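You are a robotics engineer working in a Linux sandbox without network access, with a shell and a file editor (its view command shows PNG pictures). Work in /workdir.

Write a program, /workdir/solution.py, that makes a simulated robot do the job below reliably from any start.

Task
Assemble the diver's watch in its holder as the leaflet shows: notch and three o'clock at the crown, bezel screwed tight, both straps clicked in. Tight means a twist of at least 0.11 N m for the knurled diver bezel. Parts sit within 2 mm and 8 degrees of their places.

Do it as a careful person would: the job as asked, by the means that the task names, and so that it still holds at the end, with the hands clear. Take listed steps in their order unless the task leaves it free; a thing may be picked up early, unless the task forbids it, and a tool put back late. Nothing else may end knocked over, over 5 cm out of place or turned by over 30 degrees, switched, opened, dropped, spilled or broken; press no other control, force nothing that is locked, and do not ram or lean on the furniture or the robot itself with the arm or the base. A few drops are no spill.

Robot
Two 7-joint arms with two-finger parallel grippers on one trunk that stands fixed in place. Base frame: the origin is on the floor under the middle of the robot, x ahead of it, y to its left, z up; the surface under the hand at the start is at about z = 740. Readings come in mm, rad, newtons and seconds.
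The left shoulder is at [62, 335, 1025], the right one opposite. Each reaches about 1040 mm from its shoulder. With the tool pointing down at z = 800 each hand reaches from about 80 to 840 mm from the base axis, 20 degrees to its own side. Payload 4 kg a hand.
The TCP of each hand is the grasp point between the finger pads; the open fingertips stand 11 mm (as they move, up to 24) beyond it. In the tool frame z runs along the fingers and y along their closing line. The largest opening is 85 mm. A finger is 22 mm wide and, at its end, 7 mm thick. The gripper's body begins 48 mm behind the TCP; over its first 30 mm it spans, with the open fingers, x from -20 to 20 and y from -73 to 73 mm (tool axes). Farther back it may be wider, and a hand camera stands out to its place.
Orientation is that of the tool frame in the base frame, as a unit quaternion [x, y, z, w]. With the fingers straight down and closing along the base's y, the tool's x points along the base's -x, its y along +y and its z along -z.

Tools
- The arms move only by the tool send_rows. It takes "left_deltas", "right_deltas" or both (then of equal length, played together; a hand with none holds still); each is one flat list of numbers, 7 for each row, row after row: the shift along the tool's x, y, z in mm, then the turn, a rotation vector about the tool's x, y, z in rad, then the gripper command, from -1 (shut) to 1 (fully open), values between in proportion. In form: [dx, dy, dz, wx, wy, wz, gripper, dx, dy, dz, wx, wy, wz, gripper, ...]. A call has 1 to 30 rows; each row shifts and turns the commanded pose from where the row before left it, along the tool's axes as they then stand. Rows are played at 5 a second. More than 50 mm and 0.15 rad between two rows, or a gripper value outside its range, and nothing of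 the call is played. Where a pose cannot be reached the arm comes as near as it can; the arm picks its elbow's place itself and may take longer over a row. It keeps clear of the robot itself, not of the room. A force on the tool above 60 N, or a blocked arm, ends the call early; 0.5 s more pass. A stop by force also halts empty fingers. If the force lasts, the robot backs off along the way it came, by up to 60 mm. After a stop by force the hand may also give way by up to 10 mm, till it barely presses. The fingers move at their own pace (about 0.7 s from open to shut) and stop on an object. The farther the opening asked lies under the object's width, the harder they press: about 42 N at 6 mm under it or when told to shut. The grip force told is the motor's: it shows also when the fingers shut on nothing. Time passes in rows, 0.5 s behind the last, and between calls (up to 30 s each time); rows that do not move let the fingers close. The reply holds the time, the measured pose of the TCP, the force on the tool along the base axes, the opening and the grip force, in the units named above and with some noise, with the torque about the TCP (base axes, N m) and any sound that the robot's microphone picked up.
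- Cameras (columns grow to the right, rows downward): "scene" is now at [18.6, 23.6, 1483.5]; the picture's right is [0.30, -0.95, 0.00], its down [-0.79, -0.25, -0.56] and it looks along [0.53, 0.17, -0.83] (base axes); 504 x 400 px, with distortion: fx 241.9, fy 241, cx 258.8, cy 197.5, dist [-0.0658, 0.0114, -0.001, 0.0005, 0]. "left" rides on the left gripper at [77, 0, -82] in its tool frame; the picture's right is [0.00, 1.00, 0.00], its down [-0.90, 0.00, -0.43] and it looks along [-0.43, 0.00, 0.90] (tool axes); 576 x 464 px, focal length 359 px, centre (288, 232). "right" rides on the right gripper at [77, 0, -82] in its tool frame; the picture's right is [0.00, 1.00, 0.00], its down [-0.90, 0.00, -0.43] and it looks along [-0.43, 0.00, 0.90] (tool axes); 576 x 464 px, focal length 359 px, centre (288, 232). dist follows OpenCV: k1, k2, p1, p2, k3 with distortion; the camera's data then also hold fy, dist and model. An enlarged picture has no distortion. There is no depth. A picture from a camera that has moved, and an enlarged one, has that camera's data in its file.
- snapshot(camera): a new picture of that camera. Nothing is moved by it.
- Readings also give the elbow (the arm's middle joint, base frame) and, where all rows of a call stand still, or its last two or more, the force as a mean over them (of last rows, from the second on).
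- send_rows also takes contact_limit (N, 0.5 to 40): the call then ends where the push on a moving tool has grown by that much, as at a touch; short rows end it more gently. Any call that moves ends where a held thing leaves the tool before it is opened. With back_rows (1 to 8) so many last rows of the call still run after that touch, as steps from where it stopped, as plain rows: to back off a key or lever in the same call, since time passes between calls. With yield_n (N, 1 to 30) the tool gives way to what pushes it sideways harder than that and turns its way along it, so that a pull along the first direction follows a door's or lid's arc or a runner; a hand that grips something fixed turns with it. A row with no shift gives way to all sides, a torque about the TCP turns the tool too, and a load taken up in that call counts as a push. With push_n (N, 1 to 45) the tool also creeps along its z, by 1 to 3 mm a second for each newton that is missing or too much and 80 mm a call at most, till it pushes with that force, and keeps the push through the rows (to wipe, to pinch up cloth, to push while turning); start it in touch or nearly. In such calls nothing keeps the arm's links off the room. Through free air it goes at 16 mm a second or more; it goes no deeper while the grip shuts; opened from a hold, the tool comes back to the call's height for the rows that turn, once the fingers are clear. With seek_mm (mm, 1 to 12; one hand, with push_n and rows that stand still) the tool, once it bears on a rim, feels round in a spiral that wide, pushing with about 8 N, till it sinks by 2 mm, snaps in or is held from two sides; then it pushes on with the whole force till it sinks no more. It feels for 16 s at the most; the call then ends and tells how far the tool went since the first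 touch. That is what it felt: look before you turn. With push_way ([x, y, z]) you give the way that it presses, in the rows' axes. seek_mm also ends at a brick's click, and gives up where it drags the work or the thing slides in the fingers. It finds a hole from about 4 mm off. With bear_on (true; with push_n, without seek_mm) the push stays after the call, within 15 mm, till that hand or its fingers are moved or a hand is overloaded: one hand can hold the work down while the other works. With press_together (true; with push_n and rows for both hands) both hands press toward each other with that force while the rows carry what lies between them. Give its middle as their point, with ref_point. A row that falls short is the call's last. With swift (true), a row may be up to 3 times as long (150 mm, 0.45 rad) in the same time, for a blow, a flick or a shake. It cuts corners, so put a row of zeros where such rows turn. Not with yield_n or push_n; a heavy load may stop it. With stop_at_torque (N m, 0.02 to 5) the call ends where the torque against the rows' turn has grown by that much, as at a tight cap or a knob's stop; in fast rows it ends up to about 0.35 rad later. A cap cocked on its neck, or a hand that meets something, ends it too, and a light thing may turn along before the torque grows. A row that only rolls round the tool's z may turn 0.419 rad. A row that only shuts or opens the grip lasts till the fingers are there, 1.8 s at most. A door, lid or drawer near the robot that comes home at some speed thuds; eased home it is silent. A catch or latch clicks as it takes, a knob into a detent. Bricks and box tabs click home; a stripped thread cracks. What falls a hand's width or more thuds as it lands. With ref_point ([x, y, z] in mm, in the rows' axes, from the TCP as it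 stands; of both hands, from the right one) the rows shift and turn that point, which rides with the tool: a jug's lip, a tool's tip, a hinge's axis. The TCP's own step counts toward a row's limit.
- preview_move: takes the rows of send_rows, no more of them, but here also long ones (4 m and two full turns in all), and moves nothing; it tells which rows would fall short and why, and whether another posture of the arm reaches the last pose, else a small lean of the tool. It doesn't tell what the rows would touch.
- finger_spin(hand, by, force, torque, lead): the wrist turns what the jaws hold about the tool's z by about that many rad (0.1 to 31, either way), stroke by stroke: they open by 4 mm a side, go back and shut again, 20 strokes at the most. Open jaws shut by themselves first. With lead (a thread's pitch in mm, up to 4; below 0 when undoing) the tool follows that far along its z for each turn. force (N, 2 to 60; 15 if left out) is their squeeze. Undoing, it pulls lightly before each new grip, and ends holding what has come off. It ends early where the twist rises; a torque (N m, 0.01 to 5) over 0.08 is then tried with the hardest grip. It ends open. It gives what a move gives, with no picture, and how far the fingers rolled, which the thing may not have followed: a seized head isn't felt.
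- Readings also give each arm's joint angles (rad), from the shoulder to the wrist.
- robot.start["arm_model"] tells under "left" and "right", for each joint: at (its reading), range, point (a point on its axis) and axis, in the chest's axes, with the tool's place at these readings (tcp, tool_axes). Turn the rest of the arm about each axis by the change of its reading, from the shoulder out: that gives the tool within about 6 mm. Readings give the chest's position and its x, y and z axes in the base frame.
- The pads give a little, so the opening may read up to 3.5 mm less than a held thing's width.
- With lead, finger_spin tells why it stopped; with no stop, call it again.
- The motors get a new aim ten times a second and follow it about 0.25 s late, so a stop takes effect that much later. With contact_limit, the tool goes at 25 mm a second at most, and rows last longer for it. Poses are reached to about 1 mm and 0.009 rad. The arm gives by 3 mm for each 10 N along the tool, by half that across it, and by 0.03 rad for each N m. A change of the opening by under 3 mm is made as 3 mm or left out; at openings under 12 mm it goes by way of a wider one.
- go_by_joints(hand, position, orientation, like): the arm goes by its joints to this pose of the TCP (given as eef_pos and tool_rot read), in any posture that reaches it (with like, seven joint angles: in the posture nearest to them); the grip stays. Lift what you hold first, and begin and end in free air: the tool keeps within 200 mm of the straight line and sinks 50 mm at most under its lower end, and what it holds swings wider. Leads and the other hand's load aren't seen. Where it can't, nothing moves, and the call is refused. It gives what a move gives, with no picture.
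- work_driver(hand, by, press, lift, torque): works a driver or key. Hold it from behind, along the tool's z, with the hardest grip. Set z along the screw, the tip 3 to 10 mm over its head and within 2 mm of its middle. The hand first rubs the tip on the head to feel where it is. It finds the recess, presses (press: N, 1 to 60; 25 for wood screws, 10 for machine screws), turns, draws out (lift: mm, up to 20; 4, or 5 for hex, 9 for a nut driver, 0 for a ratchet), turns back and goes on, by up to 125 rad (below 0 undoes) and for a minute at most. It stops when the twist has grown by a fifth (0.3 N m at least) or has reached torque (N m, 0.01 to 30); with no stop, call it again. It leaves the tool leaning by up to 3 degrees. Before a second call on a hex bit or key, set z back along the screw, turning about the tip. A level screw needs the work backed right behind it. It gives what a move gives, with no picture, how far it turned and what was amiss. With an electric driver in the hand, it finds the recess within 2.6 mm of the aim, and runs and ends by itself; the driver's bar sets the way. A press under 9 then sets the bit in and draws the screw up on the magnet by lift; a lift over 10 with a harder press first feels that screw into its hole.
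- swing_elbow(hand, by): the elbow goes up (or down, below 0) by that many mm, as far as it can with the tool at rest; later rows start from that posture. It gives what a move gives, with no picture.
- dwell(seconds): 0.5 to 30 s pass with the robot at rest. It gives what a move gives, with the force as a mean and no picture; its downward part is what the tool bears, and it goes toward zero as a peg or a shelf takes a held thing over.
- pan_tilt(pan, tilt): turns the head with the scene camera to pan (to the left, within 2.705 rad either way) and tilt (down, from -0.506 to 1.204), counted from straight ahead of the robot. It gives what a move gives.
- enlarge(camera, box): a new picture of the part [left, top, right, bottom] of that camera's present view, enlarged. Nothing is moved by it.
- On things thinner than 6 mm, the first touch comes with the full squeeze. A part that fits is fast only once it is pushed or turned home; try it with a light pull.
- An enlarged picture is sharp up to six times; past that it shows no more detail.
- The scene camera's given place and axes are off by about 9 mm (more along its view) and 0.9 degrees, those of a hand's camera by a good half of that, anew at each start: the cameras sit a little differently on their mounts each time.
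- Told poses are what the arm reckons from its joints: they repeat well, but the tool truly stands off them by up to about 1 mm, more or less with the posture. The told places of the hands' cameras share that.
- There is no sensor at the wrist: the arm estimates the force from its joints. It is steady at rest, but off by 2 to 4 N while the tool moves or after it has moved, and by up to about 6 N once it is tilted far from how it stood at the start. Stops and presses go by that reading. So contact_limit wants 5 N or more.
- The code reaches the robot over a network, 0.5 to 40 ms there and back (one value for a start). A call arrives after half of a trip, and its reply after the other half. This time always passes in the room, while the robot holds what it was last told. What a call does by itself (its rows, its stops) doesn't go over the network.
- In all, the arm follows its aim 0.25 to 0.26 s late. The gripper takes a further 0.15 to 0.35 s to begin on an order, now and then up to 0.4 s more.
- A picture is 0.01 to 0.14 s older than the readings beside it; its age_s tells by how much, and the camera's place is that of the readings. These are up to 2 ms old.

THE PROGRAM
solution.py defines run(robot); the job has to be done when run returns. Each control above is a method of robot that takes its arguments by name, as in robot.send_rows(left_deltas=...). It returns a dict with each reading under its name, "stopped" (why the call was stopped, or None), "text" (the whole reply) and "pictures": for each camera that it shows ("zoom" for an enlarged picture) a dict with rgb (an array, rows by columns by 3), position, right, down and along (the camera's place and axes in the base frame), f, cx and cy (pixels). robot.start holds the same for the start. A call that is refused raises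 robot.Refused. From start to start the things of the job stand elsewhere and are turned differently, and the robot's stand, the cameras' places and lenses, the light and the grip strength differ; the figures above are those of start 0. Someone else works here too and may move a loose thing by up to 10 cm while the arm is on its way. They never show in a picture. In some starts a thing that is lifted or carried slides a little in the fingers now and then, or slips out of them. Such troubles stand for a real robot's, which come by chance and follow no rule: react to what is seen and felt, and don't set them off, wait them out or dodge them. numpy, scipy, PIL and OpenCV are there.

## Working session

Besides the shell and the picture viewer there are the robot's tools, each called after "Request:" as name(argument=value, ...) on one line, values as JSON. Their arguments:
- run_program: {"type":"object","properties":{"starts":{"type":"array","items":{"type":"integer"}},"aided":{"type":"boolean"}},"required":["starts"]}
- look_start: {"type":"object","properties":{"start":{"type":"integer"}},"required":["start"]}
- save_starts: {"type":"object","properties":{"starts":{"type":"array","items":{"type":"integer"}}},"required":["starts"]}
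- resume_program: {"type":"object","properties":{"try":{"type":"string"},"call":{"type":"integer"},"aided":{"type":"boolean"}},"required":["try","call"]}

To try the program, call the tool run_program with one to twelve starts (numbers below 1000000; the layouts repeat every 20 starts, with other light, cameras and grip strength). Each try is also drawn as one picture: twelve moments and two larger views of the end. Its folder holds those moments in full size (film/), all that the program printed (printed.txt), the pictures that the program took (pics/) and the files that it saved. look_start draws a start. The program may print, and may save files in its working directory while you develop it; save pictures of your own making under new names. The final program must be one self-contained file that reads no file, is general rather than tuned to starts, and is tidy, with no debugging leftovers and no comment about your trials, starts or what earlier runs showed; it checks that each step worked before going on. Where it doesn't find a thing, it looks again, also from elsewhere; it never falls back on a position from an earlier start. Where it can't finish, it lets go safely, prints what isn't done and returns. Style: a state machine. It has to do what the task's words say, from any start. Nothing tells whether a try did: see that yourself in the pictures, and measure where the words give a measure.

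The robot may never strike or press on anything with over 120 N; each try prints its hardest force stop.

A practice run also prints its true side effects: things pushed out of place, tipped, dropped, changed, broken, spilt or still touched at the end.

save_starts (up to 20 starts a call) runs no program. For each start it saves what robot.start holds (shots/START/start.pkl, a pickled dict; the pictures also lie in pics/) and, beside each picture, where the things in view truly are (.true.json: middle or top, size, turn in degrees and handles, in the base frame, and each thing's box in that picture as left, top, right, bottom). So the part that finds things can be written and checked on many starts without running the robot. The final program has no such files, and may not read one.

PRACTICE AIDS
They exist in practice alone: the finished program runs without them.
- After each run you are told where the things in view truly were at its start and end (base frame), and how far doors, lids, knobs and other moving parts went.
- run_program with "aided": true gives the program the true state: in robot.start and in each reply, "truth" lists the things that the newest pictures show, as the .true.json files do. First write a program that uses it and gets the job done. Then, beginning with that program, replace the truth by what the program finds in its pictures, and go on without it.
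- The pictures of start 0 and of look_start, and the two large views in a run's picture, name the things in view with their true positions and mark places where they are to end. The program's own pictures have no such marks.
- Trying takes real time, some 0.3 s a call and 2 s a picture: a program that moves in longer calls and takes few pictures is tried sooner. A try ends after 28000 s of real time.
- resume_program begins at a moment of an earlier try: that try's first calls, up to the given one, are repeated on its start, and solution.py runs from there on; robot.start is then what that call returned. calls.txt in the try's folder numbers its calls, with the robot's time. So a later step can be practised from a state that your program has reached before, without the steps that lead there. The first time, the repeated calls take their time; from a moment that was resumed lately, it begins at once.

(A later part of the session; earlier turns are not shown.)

```bash
cd /workdir; wc -l src/*.py; cat src/z_debug.py; grep -n "^def \|^class \|    def " src/e_*.py src/d_*.py
```

```text
   218 src/a_geometry.py
   178 src/b_things.py
   434 src/c_vision.py
   244 src/d_arm.py
   978 src/e_job.py
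   181 src/z_debug.py
  2233 total


# ======== development only ========
import pickle as _pk, time as _time, traceback as _tb
np.set_printoptions(suppress=True, precision=2, linewidth=200)
_D = dict(job=None, n=0, views=0, state="", log=open("log.txt", "w"), truth={})
def _log(*a):
    print(*a, file=_D["log"], flush=True)
def _ps(p): return "%s yaw %.1f tilt %.1f" % (p.p, p.yaw, p.tilt)
def _rel(p):
    j = _D["job"]
    return _ps(j.holder.inverse() * p) if j and j.holder else _ps(p)
_call = Arm.call
def _dcall(self, control, **k):
    r = _call(self, control, **k); _D["n"] += 1
    extra = [x for x in r["text"].splitlines() if x.startswith(("heard", "stopped")) or "leant" in x or "out of reach" in x and control == "send_rows"]
    if extra: _log("      !", _D["n"], control, [x[:160] for x in extra])
    if control == "send_rows" and _D["state"] in ("CLICK", "TIGHTEN", "SLIDE_IN", "LAY_ON", "CENTRE", "SQUARE", "NUDGE", "FEEL", "DRAG", "STIR", "SHOVE") and _D["job"].holder:
        h = _D["job"].holder
        _log("      .", _D["n"], "tips", h.local(self.tips), "b %.1f" % wrap(self.tool.yaw - h.yaw), "F", self.force @ h.R, "Mz", self.twist, "w", self.width, self.read("grip_force"))
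    if control != "enlarge" and _D["state"] == "TURN_OVER":
        _log("      .", _D["n"], self.hand, "tips", self.tips, "z", self.tool.R[:, 2], "off %.1f" % np.linalg.norm(self.tool.p - self.aim.p), "F", self.force, "w", self.width, self.read("grip_force"), self.read("joint angles"), self.read("elbow"))
    if "left_elbow" in r and r["left_elbow"][1] > _D.get("elbow", 300) + 10:
        _D["elbow"] = r["left_elbow"][1]; _log("      elbow", r["left_elbow"], self.tool.p, r["left_joint angles"])
    for t in r.get("truth", []):
        if any(w in t["name"] for w in ("diver", "casing", "dial movement", "orange dial", "parts board")):
            v = (t["centre"], t["yaw"], t["tilt"], t["foot_top_z"])
            if _D["truth"].get(t["name"]) != v:
                _D["truth"][t["name"]] = v; _log("      T", t["name"], *v)
    return r
Arm.call = _dcall
_picture = Arm.picture
def _dpicture(self, *a):
    v = _picture(self, *a); _D["views"] += 1; v.id = _D["views"]
    j = _D["job"]; P = lambda p: None if p is None else (p.p, p.R)
    _pk.dump(dict(rgb=v.raw, f=v.f, centre=v.centre, tool=P(v.tool), width=v.width, mount=P(v.camera.mount), gain=v.camera.gain.copy(),
                  state=_D["state"], step=len(STEPS) - len(j.steps), holder=P(j.holder), case=P(j.case), held=P(j.held), part=P(j.part), truth=dict(_D["truth"])),
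             open("v%03d.pkl" % v.id, "wb"))
    return v
Arm.picture = _dpicture
_fit = fit
def fit(views, thing, pose, doubt, others=(), about=None):
    p, met = _fit(views, thing, pose, doubt, others, about)
    d = (about or pose).inverse() * p * pose.inverse() * (about or pose)
    _log("    fit", thing.name, [v.id for v in views], _rel(p), "met %.2f" % met, "moved", d.p, Rotation.from_matrix(d.R).as_rotvec(degrees=True))
    _pk.dump((thing.name, [v.id for v in views], (p.p, p.R), met, (pose.p, pose.R), doubt, [(t.name, (q.p, q.R)) for t, q in others], about and (about.p, about.R), _D["state"]), open("fits.pkl", "ab"))
    return p, met
_turned = turned_to_key
def turned_to_key(views, thing, pose):
    r = _turned(views, thing, pose); _log("    key", thing.name, "%.2f" % r[1]); return r
_calibrate = calibrate
def calibrate(camera, told, holder, sightings):
    h, miss = _calibrate(camera, told, holder, sightings)
    d = told.inverse() * camera.mount
    _log("    cal", d.p, Rotation.from_matrix(d.R).as_rotvec(degrees=True), _ps(h), "miss %.2f" % miss)
    return h, miss
_survey = survey
def survey(views, things, middle, taken, bounds=(-np.inf, np.inf), changed=None):
    r = _survey(views, things, middle, taken, bounds, changed)
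    if changed is not None: _log("    stray", _D["job"].stray)
    if changed is not None: cv2.imwrite("changed%03d.png" % views[0].id, np.uint8(changed * 255))
    for t, ps_ in r.items(): _log("    survey", t.name, [(*np.round(p.p[:2]).tolist(), round(p.yaw)) for p in ps_])
    return r
_land = Arm.land
def _dland(self, goal, *a, **k):
    n = _D["n"]
    try: _land(self, goal, *a, **k)
    finally:
        t = [0, 0, tip_length(self.width)]
        _log("    land", _D["n"] - n, self.tool(t) - goal(t), "yaw %.2f" % wrap(self.tool.yaw - goal.yaw), "F", self.force)
Arm.land = _dland
_P = lambda p: None if p is None else (p.p, p.R)
_Q = lambda p: None if p is None else Pose(*p)
def _snap(j, name):
    a = j.arm
    _pk.dump(dict(n=_D["n"], state=name, step=len(STEPS) - len(j.steps), holder=_P(j.holder), case=_P(j.case), part=_P(j.part), held=_P(j.held), placed=j.placed,
                  places={t.name: [_P(p) for p in ps] for t, ps in j.places.items()}, aim=_P(a.aim), opening=a.opening, shoulder=a.shoulder, told=_P(a.told_mount), mount=_P(a.camera.mount),
                  gain=a.camera.gain.copy(), frame=a.frame, focus=a.focus, centre=a.centre, heard=a.heard, boards=[(BOARDS.index(b), _P(p)) for b, p in j.boards], grip3=j.grip and (_P(j.grip.tool), j.grip.width, _P(j.grip.part), _P(j.grip.laid), j.grip.waist and vars(j.grip.waist), j.grip.grounded), troubles=j.troubles, lost_at=_P(j.lost_at), tries={k.name: v for k, v in j.tries.items() if k.name != name}), open("snap.pkl", "ab"))
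def _restore(robot, d):
    _init = Arm.__init__
    def init(a, robot, hand):
        a.robot, a.hand, a.reading, a.heard = robot, hand, robot.start, d["heard"]
        if hand == "right":
            a.shoulder = d["shoulder"] * [1, -1, 1]
            if "right_eef_pos" in robot.start: a.aim, a.opening = a.tool, min(85, a.width)
            return
        a.aim, a.opening, a.shoulder, a.told_mount = _Q(d["aim"]) or a.tool, d["opening"], d["shoulder"], _Q(d["told"])
        a.camera = Camera(_Q(d["mount"])); a.camera.gain = d["gain"] if "gain" in d else 1.08 / d["white"]; a.frame, a.focus, a.centre = d["frame"], d["focus"], d["centre"]
    Arm.__init__ = init
    j = Assembly(robot); _D["n"] = d["n"]; _D["job"] = j
    j.steps = STEPS[d["step"]:]; j.calibrated = True; j.arm.set_out = j.arm.aim.p
    j.holder, j.case, j.part, j.held, j.placed = _Q(d["holder"]), _Q(d["case"]), _Q(d["part"]), _Q(d["held"]), d["placed"]
    by = {t.name: t for t in SURVEY_ORDER + [HOLDER]}
    j.places = {by[k]: [_Q(p) for p in v] for k, v in d["places"].items()}
    j.tries = Counter({State[k]: v for k, v in d["tries"].items()})
    j.boards = [(BOARDS[i], _Q(p)) for i, p in d.get("boards", [])]; j.troubles = d.get("troubles", 0); j.lost_at = _Q(d.get("lost_at"))
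    g = d.get("grip3"); j.grip = g and Grip(_Q(g[0]), g[1], _Q(g[2]), _Q(g[3]), g[4] and Waist(**g[4]), g[5])
    return j
def _resume(b):
    import base64
    d = _D["snap"] = _pk.loads(base64.b64decode(b))
    return lambda robot: _restore(robot, d).run(State[d["state"]])
def _wrap(name):
    f = getattr(Assembly, name.lower())
    def g(self):
        _D["job"], _D["state"] = self, name
        _snap(self, name)
        if _D.get("stop") == (name, len(STEPS) - len(self.steps)): return State.END
        _log("%s %s  call %d t %.0f cpu %.0f w %.1f/%.1f" % (name, self.step.thing.name if self.steps else "", _D["n"], self.arm.reading["time_s"], _time.process_time(), self.arm.width, self.arm.reading["left_grip_force"]),
             ("holder " + _ps(self.holder)) if name == "FIND" and len(self.steps) == 9 else "")
        try: return f(self)
        except Exception as e:
            _log("  TROUBLE", repr(e)); raise
    setattr(Assembly, name.lower(), g)
for _s in State:
    if hasattr(Assembly, _s.name.lower()): _wrap(_s.name)
_best = Assembly.best_grip
def _dbest(self):
    x = _best(self)
    if x: _log("    grip of", "part", _ps(self.part), "side %.0f" % x.tool.yaw, "tips", x.tool([0, 0, tip_length(x.width)]) - self.part.p, "w %.1f" % x.width, "FACE" if not x.waist else "pitch %d" % x.waist.pitch, "aside" if x.laid else "", "grounded", x.grounded)
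    else: _log("    grip of none, part", _ps(self.part))
    return x
Assembly.best_grip = _dbest
def _stress(drops=1, only=range(9), seed=0):
    rng = np.random.default_rng(seed + int(_time.time())); done = Counter(); cross = Arm.cross_to
    def cross_to(a, goal):
        j = _D["job"]; n = len(STEPS) - len(j.steps)
        if j.held is None or _D["state"] not in ("SET_DOWN", "SLIDE_IN", "LAY_ON") or done[n] >= drops or n not in only: return cross(a, goal)
        done[n] += 1; j.troubles = 0
        way = a.way_to(goal, 25, 8); k = int(rng.integers(0, max(1, len(way) - 1)))
        rows = list(a.rows_to(goal, 25, 8))[:k + 3]
        _log("  DROP at row", k, "of", len(way))
        a.opening, a.set_out = a.width - 3, way[0].p
        a.call("send_rows", left_deltas=[float(v) for i, r in enumerate(rows) for v in (*r, ((j.grip.width + 8) if i >= k else j.grip.width - j.step.squeeze) / 42.5 - 1)])
        a.opening, a.aim = j.grip.width + 8, a.tool
        a.move(rest=3, may_stop=True)
        raise Trouble("dropped on purpose")
    Arm.cross_to = cross_to

def _flip(only=(0, 1, 2, 6)):
    done = set(); pick = Assembly.pick
    def p(j):
        n = len(STEPS) - len(j.steps); s = pick(j)
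        if n in only and n not in done and s is j.step.put:
            done.add(n); j.troubles = 1; j.tries[State.RECOVER] += 1; _log("  FLIP"); return State.TURN_OVER
        return s
    Assembly.pick = p

_leave = Assembly.leave
def _dleave(j):
    if not j.steps and j.arm.width > 20:
        for step in STEPS[7:]:
            seat = j.case * Pose(step.seat)
            views = j.views_of((seat.p + j.holder.p) / 2 + UP * 6, j.holder.yaw, 70 + abs(step.seat[1]))
            p, met = fit(views, step.thing, seat, step.thing.doubt(1.5, .8, 1, 3), [w for w in j.watch if w[0] is not step.thing])
            _log("  FINAL", step.thing.name, _ps(seat.inverse() * p), "%.2f" % met)
    return _leave(j)
Assembly.leave = _dleave

def _resume_any(bs):
    import base64
    ds = [_pk.loads(base64.b64decode(b)) for b in bs]
    def go(robot):
        d = min(ds, key=lambda d: math.dist(d["aim"][0], robot.start["left_eef_pos"]) + abs(d.get("t", robot.start["time_s"]) - robot.start["time_s"]))
        _restore(robot, d).run(State[d["state"]])
    return go

def _reverse():
    hole, n = hole_is_ahead, [0]
    def wrong(view, case):
        n[0] += 1
        return hole(view, case) != (n[0] == 1)
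    globals()["hole_is_ahead"] = wrong
    _D["stop"] = ("FIND", 1)

def _misplace(yaw):
    _D["stop"] = ("FIND", 1); carry = Assembly.carry_to; n = [0]
    def wrong(j, target):
        n[0] += 1
        return carry(j, target.facing(target.yaw + yaw) if n[0] == 1 else target)
    Assembly.carry_to = wrong
src/e_job.py:3:class State(Enum):
src/e_job.py:34:class Waist:
src/e_job.py:48:class Step:
src/e_job.py:60:    def width(self):
src/e_job.py:65:class Grip:
src/e_job.py:75:def diameters(width, z, first=0, sides=range(-45, 135, 15), cost=0):
src/e_job.py:80:def pinches(width, z):
src/e_job.py:84:def walls(inner, outer, z):
src/e_job.py:91:def crossways(width, taper, ys):
src/e_job.py:95:def ends(*places):
src/e_job.py:100:def from_below(waists, z=0.0):
src/e_job.py:104:def either_way(waists):
src/e_job.py:145:class Assembly:
src/e_job.py:146:    def __init__(self, robot):
src/e_job.py:168:    def run(self, state=State.FIND_HOLDER):
src/e_job.py:182:    def step(self):
src/e_job.py:186:    def seat(self):
src/e_job.py:190:    def rest(self):
src/e_job.py:195:    def outwards(self):
src/e_job.py:200:    def watch(self):
src/e_job.py:205:    def waiting(self):
src/e_job.py:210:    def onwards(self):
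src/e_job.py:215:    def bench(self):
src/e_job.py:219:    def levels(self):
src/e_job.py:223:    def relief(self):
src/e_job.py:235:    def lowest(self, tool):
src/e_job.py:242:    def travel_over(self, goal):
src/e_job.py:253:    def travel(self, tips, side):
src/e_job.py:256:    def reach_down(self, tips, side):
src/e_job.py:262:    def touch(self, above, side, lowest):
src/e_job.py:270:    def views_of(self, point, side, size):
src/e_job.py:282:    def look_again(self, outlook):
src/e_job.py:298:    def inspect(self, guess):
src/e_job.py:332:    def measure_case(self, views=None):
src/e_job.py:347:    def measure_hold(self):
src/e_job.py:361:    def need_hold(self):
src/e_job.py:365:    def carry_to(self, target):
src/e_job.py:372:    def let_go(self):
src/e_job.py:380:    def find_holder(self):
src/e_job.py:392:    def calibrate(self):
src/e_job.py:422:    def survey(self):
src/e_job.py:438:    def find(self):
src/e_job.py:457:    def stir(self):
src/e_job.py:473:    def grips(self, part, relief):
src/e_job.py:498:    def face_grips(self, part, relief):
src/e_job.py:516:    def best_grip(self):
src/e_job.py:525:    def pick(self):
src/e_job.py:549:    def shove(self):
src/e_job.py:576:    def pushes(self, flat, relief):
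src/e_job.py:605:    def drag(self):
src/e_job.py:627:    def free_spot(self, hand, tool, part):
src/e_job.py:647:    def lay_down(self, hand, tool, part):
src/e_job.py:660:    def set_aside(self):
src/e_job.py:669:    def second_grip(self):
src/e_job.py:682:    def hand_over(self):
src/e_job.py:700:    def turn_over(self):
src/e_job.py:720:    def set_down(self):
src/e_job.py:731:    def slide_in(self):
src/e_job.py:744:    def lay_on(self):
src/e_job.py:762:    def check(self):
src/e_job.py:799:    def feel(self):
src/e_job.py:810:    def centre(self):
src/e_job.py:826:    def tighten(self):
src/e_job.py:854:    def is_square(self):
src/e_job.py:859:    def square(self):
src/e_job.py:875:    def click(self):
src/e_job.py:898:    def next(self):
src/e_job.py:905:    def nudge(self):
src/e_job.py:923:    def review(self):
src/e_job.py:937:    def recover(self):
src/e_job.py:961:    def give_up(self):
src/e_job.py:970:    def leave(self):
src/e_job.py:977:def run(robot):
src/d_arm.py:10:def closing_along(bearing):
src/d_arm.py:15:class Trouble(Exception):
src/d_arm.py:19:class Arm:
src/d_arm.py:22:    def __init__(self, robot, hand):
src/d_arm.py:35:    def read(self, name):
src/d_arm.py:39:    def camera_of(picture):
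src/d_arm.py:44:    def tool(self):
src/d_arm.py:48:    def width(self):
src/d_arm.py:52:    def tips(self):
src/d_arm.py:56:    def force(self):
src/d_arm.py:60:    def twist(self):
src/d_arm.py:64:    def holds(self):
src/d_arm.py:67:    def call(self, control, **arguments):
src/d_arm.py:74:    def bearing(self, pose):
src/d_arm.py:79:    def azimuth(self, point):
src/d_arm.py:82:    def lean(self, point):
src/d_arm.py:87:    def over(self, tips, side, width, pitch=0):
src/d_arm.py:98:    def way_to(self, goal, step, turn_step):
src/d_arm.py:109:    def rows_to(self, goal, step, turn_step):
src/d_arm.py:114:    def move(self, *goals, step=25.0, turn_step=8.0, rest=1, may_stop=False, **options):
src/d_arm.py:134:    def cross_to(self, goal):
src/d_arm.py:143:    def swing_to(self, goal):
src/d_arm.py:154:    def waiting_by(self, point):
src/d_arm.py:158:    def stand_up(self, point):
src/d_arm.py:164:    def shift(self, by, **options):
src/d_arm.py:167:    def relax(self):
src/d_arm.py:171:    def rise(self, by):
src/d_arm.py:176:    def open_to(self, width):
src/d_arm.py:182:    def land(self, goal, within=0.3, askew=2.0, back=UP):
src/d_arm.py:199:    def feel(self, way, depth, limit):
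src/d_arm.py:210:    def picture(self, corner, share):
src/d_arm.py:218:    def look(self, point, size):
src/d_arm.py:224:    def unwind(self, goal=None):
src/d_arm.py:230:    def look_down_from(self, eye):
src/d_arm.py:239:    def park(self):
```

```bash
cd /workdir; wc -l runs/095_start282/calls.txt; ls runs/095_start282; tail -150 runs/095_start282/calls.txt | cut -c1-220
```

```text
646 runs/095_start282/calls.txt
calls.txt
film
film.png
pics
printed.txt
solution.py
497 655.2 s enlarge
498 686.4 s send_rows
499 688.1 s send_rows
500 689.8 s send_rows
501 690.9 s send_rows
502 692.0 s send_rows
503 693.2 s send_rows
504 694.3 s send_rows
505 695.8 s send_rows
506 697.3 s send_rows
507 698.8 s send_rows
508 699.7 s send_rows
509 702.3 s send_rows
510 703.2 s send_rows
511 704.8 s send_rows
512 706.3 s send_rows
513 707.4 s send_rows
514 709.9 s send_rows
515 710.8 s send_rows
516 712.0 s send_rows
517 713.1 s send_rows
518 714.2 s send_rows
519 715.3 s send_rows
520 716.2 s send_rows
521 717.7 s send_rows
522 719.5 s send_rows
523 721.0 s send_rows
524 721.0 s enlarge
525 722.3 s send_rows
526 722.4 s enlarge
527 753.3 s send_rows
528 755.0 s send_rows
529 756.9 s send_rows
530 758.0 s send_rows
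531 759.7 s send_rows
532 761.1 s send_rows
533 763.2 s send_rows
534 765.8 s send_rows
535 766.7 s send_rows
536 767.8 s send_rows
537 768.9 s send_rows
538 769.8 s send_rows
539 771.4 s send_rows
540 772.9 s send_rows
541 774.4 s send_rows
542 774.4 s enlarge
543 775.7 s send_rows
544 775.8 s enlarge
545 806.9 s send_rows
546 808.6 s send_rows
547 810.7 s send_rows
548 811.8 s send_rows
549 813.0 s send_rows
550 814.1 s send_rows
551 815.2 s send_rows
552 816.1 s send_rows
553 818.0 s send_rows
554 820.0 s send_rows
555 821.7 s send_rows
556 821.7 s enlarge
557 822.7 s send_rows
558 823.8 s send_rows
559 825.0 s send_rows
560 826.1 s send_rows
561 827.0 s send_rows
562 828.1 s send_rows
563 829.2 s send_rows
564 830.4 s send_rows
565 831.3 s send_rows
566 832.8 s send_rows
567 833.9 s send_rows
568 835.8 s send_rows
569 837.8 s send_rows
570 837.8 s enlarge
571 839.1 s send_rows
572 839.1 s enlarge
573 843.1 s send_rows
574 845.0 s send_rows
575 846.9 s send_rows
576 848.0 s send_rows
577 849.1 s send_rows
578 850.3 s send_rows
579 851.4 s send_rows
580 852.5 s send_rows
581 853.6 s send_rows
582 854.7 s send_rows
583 855.9 s send_rows
584 857.0 s send_rows
585 857.9 s send_rows
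586 859.0 s send_rows
587 860.1 s send_rows
588 861.3 s send_rows
589 862.4 s send_rows
590 863.5 s send_rows
591 864.6 s send_rows
592 865.9 s send_rows
593 867.0 s send_rows
594 869.0 s send_rows
595 870.9 s send_rows
596 870.9 s enlarge
597 872.4 s send_rows
598 872.4 s enlarge
599 875.4 s send_rows
600 876.9 s send_rows
601 878.0 s send_rows
602 879.1 s send_rows
603 880.2 s send_rows
604 881.4 s send_rows
605 882.5 s send_rows
606 883.6 s send_rows
607 884.7 s send_rows
608 886.2 s send_rows
609 887.2 s send_rows
610 888.7 s send_rows
611 889.6 s send_rows
612 890.9 s send_rows
613 890.9 s enlarge
614 892.3 s send_rows
615 892.3 s enlarge
616 895.6 s send_rows
617 896.9 s send_rows
618 898.5 s send_rows
619 899.4 s send_rows
620 900.9 s send_rows
621 901.8 s send_rows
622 903.1 s send_rows
623 903.1 s enlarge
624 904.5 s send_rows
625 904.5 s enlarge
626 907.4 s send_rows
627 909.3 s send_rows
628 910.8 s send_rows
629 912.6 s send_rows
630 913.5 s send_rows
631 914.6 s send_rows
632 915.7 s send_rows
633 916.8 s send_rows
634 921.4 s send_rows
635 922.5 s send_rows
636 924.0 s send_rows
637 924.0 s enlarge
638 924.9 s swing_elbow
639 926.2 s send_rows
640 926.2 s enlarge
641 929.2 s send_rows
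642 929.2 s enlarge
643 930.5 s send_rows
644 930.5 s enlarge
645 933.7 s send_rows
646 936.2 s send_rows
```

```bash
cd /workdir; sed -n 1,500p src/e_job.py
```

```text
# ---------------------------------------------------------------- the job

class State(Enum):
    """For each part: FIND, PICK, one way of putting it, CHECK, then perhaps one way of fastening it."""
    FIND_HOLDER = auto()
    CALIBRATE = auto()
    SURVEY = auto()
    FIND = auto()
    STIR = auto()
    PICK = auto()
    SHOVE = auto()
    DRAG = auto()
    SET_ASIDE = auto()
    TURN_OVER = auto()
    SET_DOWN = auto()
    SLIDE_IN = auto()
    LAY_ON = auto()
    CHECK = auto()
    FEEL = auto()
    CENTRE = auto()
    TIGHTEN = auto()
    SQUARE = auto()
    CLICK = auto()
    NEXT = auto()
    REVIEW = auto()
    NUDGE = auto()
    RECOVER = auto()
    GIVE_UP = auto()
    LEAVE = auto()
    END = auto()


@dataclass(eq=False)
class Waist:
    """A way for the fingers to close on a part, in its own frame."""
    at: tuple                    # the point between them, at the height up to which they touch it
    side: float                  # where the camera stands, square to their closing line
    width: float
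    cost: float = 0.0
    ahead: float = 0.0           # how far from that point, towards the camera, their middle stands
    pitch: float = 0.0           # pitched, their corners pinch what is too flat for their ends
    spread: float = 0.0          # how far apart the points lie at which one of them touches
    proper: bool = True          # so held, the part can be taken to its seat or turned over
    upturned: bool = False       # the fingers come from the part's underside


@dataclass(eq=False)
class Step:
    thing: Thing
    seat: tuple                  # where it belongs, in the frame of the case
    waists: list                 # the usual one first
    depth: float                 # how far below a waist the fingertips should go
    put: State
    fasten: State = State.NEXT
    proud: float = 0.0           # how far above its seat it rests until it is fastened
    inside: bool = False         # it lies inside the case, where the fingers cannot follow it
    squeeze: float = 2.8         # by how much the fingers are told to close beyond its width

    @property
    def width(self):
        return self.waists[0].width


@dataclass
class Grip:
    tool: Pose
    width: float
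    part: Pose                   # how the part stands once the fingers have closed
    laid: Pose                   # how it is laid down if the grip does not do for taking it to its seat, else None
    waist: Waist = None          # without one, the fingers shut on its faces
    grounded: bool = False       # the fingertips go down until they touch
    room: float = 9.0            # by how much wider the fingers are open on their way down


def diameters(width, z, first=0, sides=range(-45, 135, 15), cost=0):
    return [Waist((0, 0, z), first + side, width, cost + abs(side) / 8 + 3 * abs(ahead), ahead)
            for side in sorted(sides, key=abs) for ahead in (0, 7, -7)]


def pinches(width, z):
    return [Waist((0, 0, z), side, width, 40, pitch=45) for side in range(0, 180, 15)]


def walls(inner, outer, z):
    """With one finger inside a ring."""
    chord = math.sqrt(inner ** 2 - 11 ** 2)
    return [Waist(turn(z=side) @ [0, sign * (outer + chord) / 2, z], side, outer - chord, 20, spread=22, proper=False)
            for side in range(0, 360, 12) for sign in (-1, 1)]


def crossways(width, taper, ys):
    return [Waist((0, y, 3.4), 90, width - taper * abs(y - ys[0]), abs(y - ys[0]) / 10) for y in ys]


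def ends(*places):
    """With the fingers partly beyond a strap's end, at each (y, width), the best first."""
    return [Waist((0, y, 3.4), 90, width, 16 + 2 * rank, proper=False) for rank, (y, width) in enumerate(places)]


def from_below(waists, z=0.0):
    return [replace(waist, at=(-waist.at[0], waist.at[1], z), side=-waist.side, upturned=True) for waist in waists]


def either_way(waists):
    return waists + from_below(waists)


STEPS = [
    Step(CASE, (0, 0, 0), diameters(46.3, 6.7, 90, [0]) + diameters(42.2, 11.3, cost=8) + walls(19.45, 21.1, 11.3)
         + from_below(diameters(46.3, 0, 90, range(-30, 31, 15)), 1.7), 3.7, State.SET_DOWN),
    Step(RING, (0, 0, 2), either_way(diameters(37.7, 5.25) + walls(15.1, 19, 5.25)), 3.4, State.SET_DOWN, inside=True),
    Step(MOVEMENT, (0, 0, 2.2), diameters(38, 5.5) + from_below(diameters(29, 0)), 3.4, State.SET_DOWN, inside=True),
    Step(CROWN, (19.4, 0, 0.2), [Waist((7.15, 0, 4.9), side, 8.3, side / 9, sign * ahead, proper=ahead == 9)
                                 for side, sign in ((0, 1), (180, -1)) for ahead in (9, 0, -7)]
         + [Waist((0.25, 0, 4.9), side, 21.3, 10, ahead, proper=False) for side in (-90, 90) for ahead in (0, 7, -7)],
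         3.3, State.SLIDE_IN, State.NUDGE),
    Step(DIAL_RING, (0, 0, 7.8), diameters(37.7, 2) + pinches(37.7, 2) + walls(17.1, 18.95, 2),
         3.8, State.SET_DOWN, inside=True),
    Step(CRYSTAL, (0, 0, 9.9), diameters(38.3, 2.65) + pinches(38.3, 2.65), 3.5, State.SET_DOWN, inside=True),
    Step(BEZEL, (0, 0, 6.9), either_way(diameters(46.5, 5.7) + walls(17.85, 23.3, 6.5)),
         4.2, State.LAY_ON, State.TIGHTEN, proud=1.5),
    Step(SHORT_STRAP, (0, 68.5, 2.1), either_way(crossways(23.4, 0.04, [-25.5, -14, -2, 12])
         + ends((-38, 23.9), (24, 20.6), (-48, 24), (40, 22), (47, 22))),
         5.4, State.LAY_ON, State.CLICK, proud=1.2, squeeze=6.5),
    Step(LONG_STRAP, (0, -81.25, 2.1), either_way(crossways(23.4, 0.036, [38.25, 24, 10, -4, -18, -32]))
         + ends((51, 23.9), (60, 24), (-44, 20.4), (-52, 20)),
         5.4, State.LAY_ON, State.CLICK, proud=1.2, squeeze=5)]
CROWN_STEP = STEPS[3]
SURVEY_ORDER = [BEZEL, DIAL_RING, RING, CASE, LONG_STRAP, SHORT_STRAP, MOVEMENT, CROWN, CRYSTAL]

OUTLOOKS = [(450, 180, 1200), (380, 250, 1160), (400, 30, 1160), (560, 60, 1160), (560, 280, 1160)]
BENCH = np.array([(-220, -340), (165, 270)])          # round the holder, clear of leaflet, wall and other work
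STAND, BOARD_TOP, MAT = -5, -15, -24  # heights count from the holder's top
CLEAR = 21.0                          # what is this far above the holder's top passes over everything
BITE, LEAST_BITE = 2.7, 1.5           # how far the fingers should reach below a brim, and have to
RIM = 11.9                            # fingertips this far above it just clear the open case
BEZEL_WIDTH, BEZEL_GRIP = 46.5, 8.6
CROWN_END, CASE_PLAY = 30.3, 1.1
SIDEWAYS_GIVE = 0.3                   # how far the fingertips go aside as they press down hard
SHOVE = 28.0                          # how far a board may be pushed aside
MAX_TROUBLES = 12
MEETING = np.array([480.0, -50.0, TABLE_Z + 160])     # where the hands meet


class Assembly:
    def __init__(self, robot):
        self.robot, self.arm, self.helper = robot, Arm(robot, "left"), Arm(robot, "right")
        self.steps = list(STEPS)
        self.outlook = None           # from where the first wide views were taken
        self.overview = None          # those views
        self.homes = {}               # where they show each part
        self.calibrated = False
        self.holder = None            # poses in the base frame
        self.case = None
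        self.part = None
        self.places = {}              # where each part may be, the likeliest first
        self.boards = []              # (board, pose)
        self.shoved = []              # the boards that have been pushed aside
        self.grip = None
        self.grips_tried = []         # the tool's poses in grips that have not taken the part anywhere
        self.held = None              # the part's pose in the tool frame while it is held
        self.lost_at = None           # about where the part was when it slipped out
        self.stray = None             # where the wide views show something that was not there at first
        self.placed = False           # the part has been let go at its seat
        self.troubles = 0             # what has gone wrong with this part so far
        self.tries = Counter()        # how often each state has been entered for this part

    def run(self, state=State.FIND_HOLDER):
        while state is not State.END:
            self.tries[state] += 1
            try:
                state = getattr(self, state.name.lower())()
            except (Trouble, self.robot.Refused) as trouble:
                print(f"{state.name}, {self.step.thing.name if self.steps else 'watch'}: {trouble}")
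                self.troubles += 1
                if state in (State.GIVE_UP, State.LEAVE):
                    state = State.LEAVE if state is State.GIVE_UP else State.END
                else:
                    state = State.GIVE_UP if self.troubles > MAX_TROUBLES else State.RECOVER

    @property
    def step(self):
        return self.steps[0]

    @property
    def seat(self):
        return (self.case or self.holder) * Pose(self.step.seat)

    @property
    def rest(self):
        """Where the part lies once it is let go, before it is fastened."""
        return self.seat.shifted(UP * self.step.proud)

    @property
    def outwards(self):
        """The way from the case to a strap's seat. It is zero for the other parts, and at the end."""
        return self.case.R[:, 1] * np.sign(self.step.seat[1] if self.steps else 0)

    @property
    def watch(self):
        """The parts that are in place, with their poses."""
        return [(step.thing, self.case * Pose(step.seat)) for step in STEPS if step not in self.steps]

    @property
    def waiting(self):
        """The parts that come after this one, with their likeliest poses."""
        return [(step.thing, pose) for step in self.steps[1:] for pose in self.places[step.thing][:1]]

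    @property
    def onwards(self):
        """What to do with the part that is in the hand."""
        return State.SET_ASIDE if self.grip.laid else State.TURN_OVER if self.grip.part.upturned else self.step.put

    @property
    def bench(self):
        return self.holder.p[:2] + BENCH

    @property
    def levels(self):
        """The heights of what a part may lie on. The last two are a rail and the case, or the holder and its pins."""
        return self.holder.p[2] + np.array([STAND, BOARD_TOP, MAT, *((2, 11) if self.watch else (0, 6))])

    def relief(self):
        """The heights of all that is known, bar the part itself and the stand that it lies on."""
        bodies = [(thing.solids, pose) for thing, pose in [(HOLDER, self.holder), *self.watch]]
        bodies += [([box(-x, x, -y, y, 0, thing.height + 3)], pose)
                   for thing, pose in self.waiting for x, y in [thing.covers]]
        for board, pose in self.boards:
            stands = [(solids, pose * Pose((*at, 0))) for at, solids in board.values()]
            bodies += [(BOARD, pose)] + [stand for stand in stands if math.dist(stand[1].p, self.part.p) > 5]
        return Relief(self.holder.p + UP * MAT, bodies)

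    # ------------------------------------------------------------ moving and looking

    def lowest(self, tool):
        """The height of the lowest point of the fingers and of what they hold, with the tool at a pose."""
        points = finger_ends(self.arm.width)
        if self.held is not None:
            points = np.r_[points, outline(self.step.thing.solids, self.held, UP, 3)[0]]
        return tool(points)[:, 2].min()

    def travel_over(self, goal):
        """Up, then across to above a pose of the tool, clear of everything."""
        arm, clear = self.arm, self.holder.p[2] + CLEAR
        arm.rise(clear - 1 - self.lowest(arm.aim))
        margin = 0
        if self.held is None:
            if max(arm.aim.tilt, goal.tilt) > 35:                       # pitching by rows swings the elbow out
                arm.unwind(goal)
            arm.opening, margin = 85.0, tip_length(0) - tip_length(arm.width)
        arm.cross_to(goal.shifted(UP * max(0, clear + margin - self.lowest(goal))))

    def travel(self, tips, side):
        self.travel_over(self.arm.over(tips, side, 0))

    def reach_down(self, tips, side):
        """Bring the shut fingers to a point from above."""
        self.travel(tips, side)
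        self.arm.open_to(0)
        self.arm.move(self.arm.over(tips, side, 0), step=5, contact_limit=12)

    def touch(self, above, side, lowest):
        """The height of what the shut fingers meet between a point and the lowest height."""
        self.reach_down(above, side)
        self.arm.feel(-UP, self.arm.tips[2] - lowest + 2, 5)
        if self.arm.tips[2] < lowest:
            raise Trouble("the fingers met nothing")
        return self.arm.tips[2]

    def views_of(self, point, side, size):
        """Two views of a point. The hand steps aside towards the holder, and stays aside if it holds a part."""
        azimuth = self.arm.azimuth(point)
        side = azimuth + np.clip(wrap(side - azimuth), -WRIST_TURN + 10, WRIST_TURN - 10)
        axes = turn(z=side)
        across = math.copysign(40, (self.holder.p - point) @ axes[:, 1])
        views = []
        for aside in ((-45, across, 0), (0, 0, 0) if self.held is None else (-45, -across, 0)):
            self.travel(np.minimum(point + axes @ aside, [np.inf, self.bench[1, 1], np.inf]), side)
            views.append(self.arm.look(point, size))
        return views

    def look_again(self, outlook):
        """Take wide views and seek the part in them, wherever nothing else is known to be."""
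        thing, taken = self.step.thing, [(HOLDER, self.holder), *self.watch, *self.waiting]
        if thing.clear:                       # it looks much like an empty stand
            taken += [(other, pose * Pose((*at, 0))) for board, pose in self.boards
                      for other, (at, _) in board.items() if other is not thing]
        views, middle, changed = self.arm.look_down_from(outlook), [*outlook[:2], self.holder.p[2]], None
        if outlook == self.outlook:
            gone = [(step.thing, pose) for step in STEPS if step not in self.steps[1:]
                    for pose in self.homes[step.thing]]
            changed, self.stray = changes(self.overview, views, middle, gone + self.watch)
        self.places.update(survey(views, [thing], middle, taken, self.bench, changed))
        if self.lost_at:
            self.places[thing].insert(1, self.lost_at)
            self.lost_at = None

    def inspect(self, guess):
        """The part's pose if it lies near a guess, or None. It is sought on a stand first, then lying anyhow."""
        thing, levels = self.step.thing, self.levels
        side, leans = self.step.waists[0].side, [(0, 0)] + thing.leans
        if thing.round or thing.key:
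            square = [pose.yaw for board, pose in self.boards if thing in board] or [self.holder.yaw]
            guess = guess.facing(self.arm.azimuth(guess.p) - side if self.arm.lean(guess.p) else square[0])
        span = 30 if self.troubles else 20
        others = self.watch + [(other, pose) for other, pose in self.waiting if other is thing.like]
        views = self.views_of(guess([0, 0, thing.top]), guess.yaw + side, 2 * (thing.reach + span) - 10)
        pose, met = locate(views, thing, guess, span, levels[:1], leans[:1], others)
        if self.troubles or met < 1.3 * thing.sure or pose.tilt > 4 or abs(pose.p[2] - levels[0]) > 2.5:
            for half_turn in (0, 180) if self.troubles and self.step.fasten is State.CLICK else (0,):
                found = locate(views, thing, guess.facing(guess.yaw + half_turn), span, levels, leans, others)
                pose, met = max((pose, met), found, key=lambda result: result[1])
        if self.troubles and thing in UNDERSIDES:
            back, back_met = locate(views, UNDERSIDES[thing], guess, span, levels, leans, others)
            if back_met > max(1.2 * met, thing.sure):
                return back.flipped(thing.height)
        if met < thing.sure:
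            return None
        if thing is CASE:
            pose = pose.facing(wrap(pose.yaw + 50, 180) - 50)
            self.travel(pose([50, 0, 0]), pose.yaw)
            if not hole_is_ahead(self.arm.look(pose([0, 0, 5]), 55), pose):
                pose = pose.facing(pose.yaw + 180)
        level = levels[np.abs(levels - pose.p[2]).argmin()]
        if abs(level - pose.p[2]) < 2.5 and pose.tilt < 4:
            pose = fit_level(views, thing, pose.shifted(UP * (level - pose.p[2]) / 2), self.watch)[0]
            pose.p[2] = level
        if thing is SHORT_STRAP and self.troubles and pose.tilt < 12 and is_smooth(views, pose):
            return pose.flipped(thing.top)
        return pose

    def measure_case(self, views=None):
        """Find where the case stands in the play that the holder gives it."""
        views = views or self.views_of(self.holder([0, 0, 6]), self.holder.yaw, 75)
        others = dict(self.watch[1:])
        body = CLOSED_CASE if others.pop(BEZEL, None) else CASE
        if self.placed and self.case:
            others[self.step.thing] = self.rest
        pose, met = fit_level(views, body, self.case or self.holder, others.items())
        free, free_met = fit(views, body, pose, (1.5, 1.5, 2.5, 4, 4, 2), others.items())
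        lifted = free_met > 1.25 * met and (free.p[2] - self.holder.p[2] > 2.2 or free.tilt > 3.5)
        missing = met < CASE.sure or not self.watch and tint(views, CASE, pose) < LEAST_TINT
        if missing or lifted or np.linalg.norm(pose.p - self.holder.p) > 2.5:
            raise Trouble("the case is not seated in the holder")
        self.case = pose

    def measure_hold(self):
        """Look how the part sits in the fingers now."""
        arm, thing = self.arm, self.step.thing
        self.need_hold()
        expected = arm.tool * self.held
        view = arm.look(expected([0, 0, thing.top / 2]), 2 * thing.reach + 22)
        fingertips = Pose(arm.tips, arm.tool.R)
        (pose, met), (slid, slid_met) = (fit([view], thing, expected, doubt, about=fingertips) for doubt in
                                         ((0.3, 0.15, 0.1, 0.3, 1.5, 1), (3, 0.2, 2, 0.5, 8, 5)))
        if slid_met > 1.2 * met:
            pose, met = slid, slid_met
        if met > thing.sure:
            self.held = arm.tool.inverse() * pose

    def need_hold(self):
        if not self.arm.holds:
            raise Trouble("it has slipped out of the fingers")

    def carry_to(self, target):
        """Bring the part above a pose, and return the tool's pose that puts it there."""
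        self.travel_over(target * self.held.inverse())
        self.measure_hold()
        self.grips_tried = []
        return target * self.held.inverse()

    def let_go(self):
        self.need_hold()
        self.arm.open_to(self.grip.width + 8)
        self.held, self.placed = None, True
        return State.CHECK

    # ------------------------------------------------------------ getting ready

    def find_holder(self):
        self.helper.park()
        self.holder, self.arm.camera.mount = None, self.arm.told_mount
        self.outlook = OUTLOOKS[self.troubles % len(OUTLOOKS)]
        self.overview = self.arm.look_down_from(self.outlook)
        self.arm.camera.gain[:] = 105 / np.mean([view.raw for view in self.overview])
        places = survey(self.overview, [HOLDER], [*self.outlook[:2], TABLE_Z - MAT], [])[HOLDER]
        if not places:
            raise Trouble("the holder is not in sight")
        self.holder = places[0]
        return State.CALIBRATE

    def calibrate(self):
        """Learn how the camera sits on the hand from views of the holder, and the height by touching it."""
        arm, first, sightings = self.arm, self.holder, []
        for side, aside in ((0, (0, 0, 70)), (0, (-60, 45, 45)), (90, (0, 0, 45)), (90, (-50, -45, 110)),
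                            (-90, (0, 0, 110)), (-90, (-60, 45, 45)), (-90, (0, 0, 35))):
            self.travel(self.holder.p + turn(z=side) @ aside, side)
            view = arm.look(self.holder([0, 0, -10]), 125)
            attitudes = [turn(z=self.holder.yaw + swing) for swing in (-3, 0, 3)]
            guesses = []
            for z in (-8, 0, 8) if len(sightings) < 3 else (0,):
                found = zip(search(view, HOLDER, self.holder([0, 0, HOLDER.top + z]), 25, attitudes), attitudes)
                (top, _), attitude = max(found, key=lambda result: result[0][1])
                guesses.append(Pose(top - UP * HOLDER.top, attitude))
            seen, met = max((fit([view], HOLDER, guess, (2, 2, 5, 1, 1, 2)) for guess in guesses),
                            key=lambda result: result[1])
            if met > HOLDER.sure:
                sightings.append((view, view.eye, seen))
                self.holder, miss = calibrate(arm.camera, arm.told_mount, first, sightings)
            if not sightings:
                raise Trouble("that is not the holder")
        if len(sightings) < 6 or miss > 0.5:
            raise Trouble("the views of the holder do not agree")
        self.holder = self.holder.level()
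        higher = self.touch(self.holder.p + UP * 15, self.holder.yaw, self.holder.p[2] - 15) - self.holder.p[2]
        self.holder = self.holder.shifted(UP * higher)
        arm.camera.mount = arm.camera.mount.shifted(-UP * higher)
        balance(sightings[-1][0], self.holder)
        self.calibrated, self.troubles = True, 0
        return State.SURVEY

    def survey(self):
        """Note where the first wide views show the parts, and from that where their boards and stands are."""
        middle = [*self.outlook[:2], self.holder.p[2]]
        self.places = survey(self.overview, SURVEY_ORDER, middle, [(HOLDER, self.holder)], self.bench)
        poses = [board_under(self.places, board, self.holder.p[2] + STAND) for board in BOARDS]
        self.boards = [(board, pose) for board, pose in zip(BOARDS, poses) if pose]
        for board, pose in self.boards:
            for thing, (at, _) in board.items():
                stand = pose * Pose((*at, 0))
                elsewhere = [place for place in self.places[thing] if math.dist(place.p, stand.p) > 20]
                self.places[thing] = [stand] + elsewhere
        self.homes = {thing: places[:1] for thing, places in self.places.items()}
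        return State.FIND

    # ------------------------------------------------------------ one part

    def find(self):
        step, self.placed = self.step, False
        for outlook in [None, *OUTLOOKS]:
            if outlook:
                self.look_again(outlook)
            while self.places[step.thing]:
                self.part = self.inspect(self.places[step.thing].pop(0))
                if self.part:
                    self.places[step.thing].insert(0, self.part.level())
                    if step.thing is LONG_STRAP and self.tries[State.RECOVER] > self.tries[State.CLICK] > 1:
                        self.part = self.part.flipped(step.thing.top)       # it looks much the same upside down
                    may_do = self.tries[State.CENTRE] < 4 if step.inside else not self.tries[State.CHECK]
                    self.placed = may_do and math.dist(self.part.p[:2], self.seat.p[:2]) < 5
                    return State.CHECK if self.placed else State.PICK
            if self.stray is not None and outlook and self.tries[State.STIR] < 3:
                return State.STIR
        print(f"The {step.thing.name} is nowhere to be seen.")
        return State.GIVE_UP

    def stir(self):
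        """What looks like no part may be one that stands on end: sweep over that place to make it lie down."""
        spot, self.stray = self.stray, None
        self.part = Pose(spot)
        relief, first = self.relief(), -90 + 45 * self.tries[State.STIR]
        spot = on_level(np.array(self.outlook), spot, relief.under(spot) + 5)
        if (spot[:2] > self.bench[0]).all() and (spot[:2] < self.bench[1]).all():
            lane = faces([box(-15, 15, -30, 30, 0, 0)], 1)
            heights = {side: max(relief.under(Pose(spot, turn(z=side))(lane)).max() + 2, spot[2] + 7)
                       for side in range(first - 90, first + 90, 15)}
            side = min(heights, key=lambda side: heights[side] + abs(side - first) / 50)
            across = turn(z=side) @ [0, 20, 0]
            self.reach_down([*(spot - across)[:2], heights[side]], side)
            self.arm.shift(2 * across, step=5, contact_limit=6, may_stop=True)
        return State.FIND

    def grips(self, part, relief):
        """The ways to take the part by a waist that leave room for the fingers, each with its cost."""
        arm, step, azimuth = self.arm, self.step, self.arm.azimuth(part.p)
        for waist, room in itertools.product(step.waists, (9, 4)):
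            along, across, _ = (part.R @ turn(z=waist.side)).T
            swing = bearing_of(across) - 90 - azimuth
            swing = wrap(swing - 90, 180) + 90 if waist.pitch else wrap(swing)
            slope = abs(across[2]) + abs(along[2]) * waist.spread / waist.width
            if (waist.upturned != part.upturned or not (20 if waist.pitch else -WRIST_TURN) < swing < WRIST_TURN
                    or slope > np.interp(waist.width, (10, 23, 37), (1, 0.55, 0.2))):
                continue
            tips = part(waist.at) + turn(z=azimuth + swing) @ [waist.ahead, 0, -step.depth - slope * waist.width / 2]
            width = waist.width * math.hypot(*across[:2])
            tool = arm.over(tips, azimuth + swing, width, waist.pitch)
            higher, cramped = (relief.lift(tool(finger_ends(width, opening))) for opening in (room, 17))
            bite, wrist = step.depth - higher, tips - WRIST_TO_TIPS * tool.R[:, 2]
            if bite < 1 or (arm.lean(wrist) or wrist[0] > self.bench[1, 0] if waist.pitch else bite < LEAST_BITE):
                continue
            proper = waist.proper and slope < 0.08 and part.tilt < (20 if step.thing is CROWN else 6)
            laid = None if proper else part.level() if step.thing is CROWN and waist.proper else part
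            awkward = abs(swing - 75) / 3 if waist.pitch else max(0, abs(swing) - 120) / 2 + 110 * (bite < BITE)
            tight = 4 * higher + 3 * min(cramped - higher, 5) + 4 * (9 - room)
            cost = waist.cost + awkward + tight + 100 * slope + 60 * (not proper)
            yield cost, Grip(tool.shifted(UP * higher), width, part, laid, waist, higher > 0, room)

    def face_grips(self, part, relief):
        """The same for a thin part that leans: the closing fingers stand it up and hold it by its faces."""
        step, normal = self.step, part.R[:, 2] * np.sign(part.R[2, 2])
```

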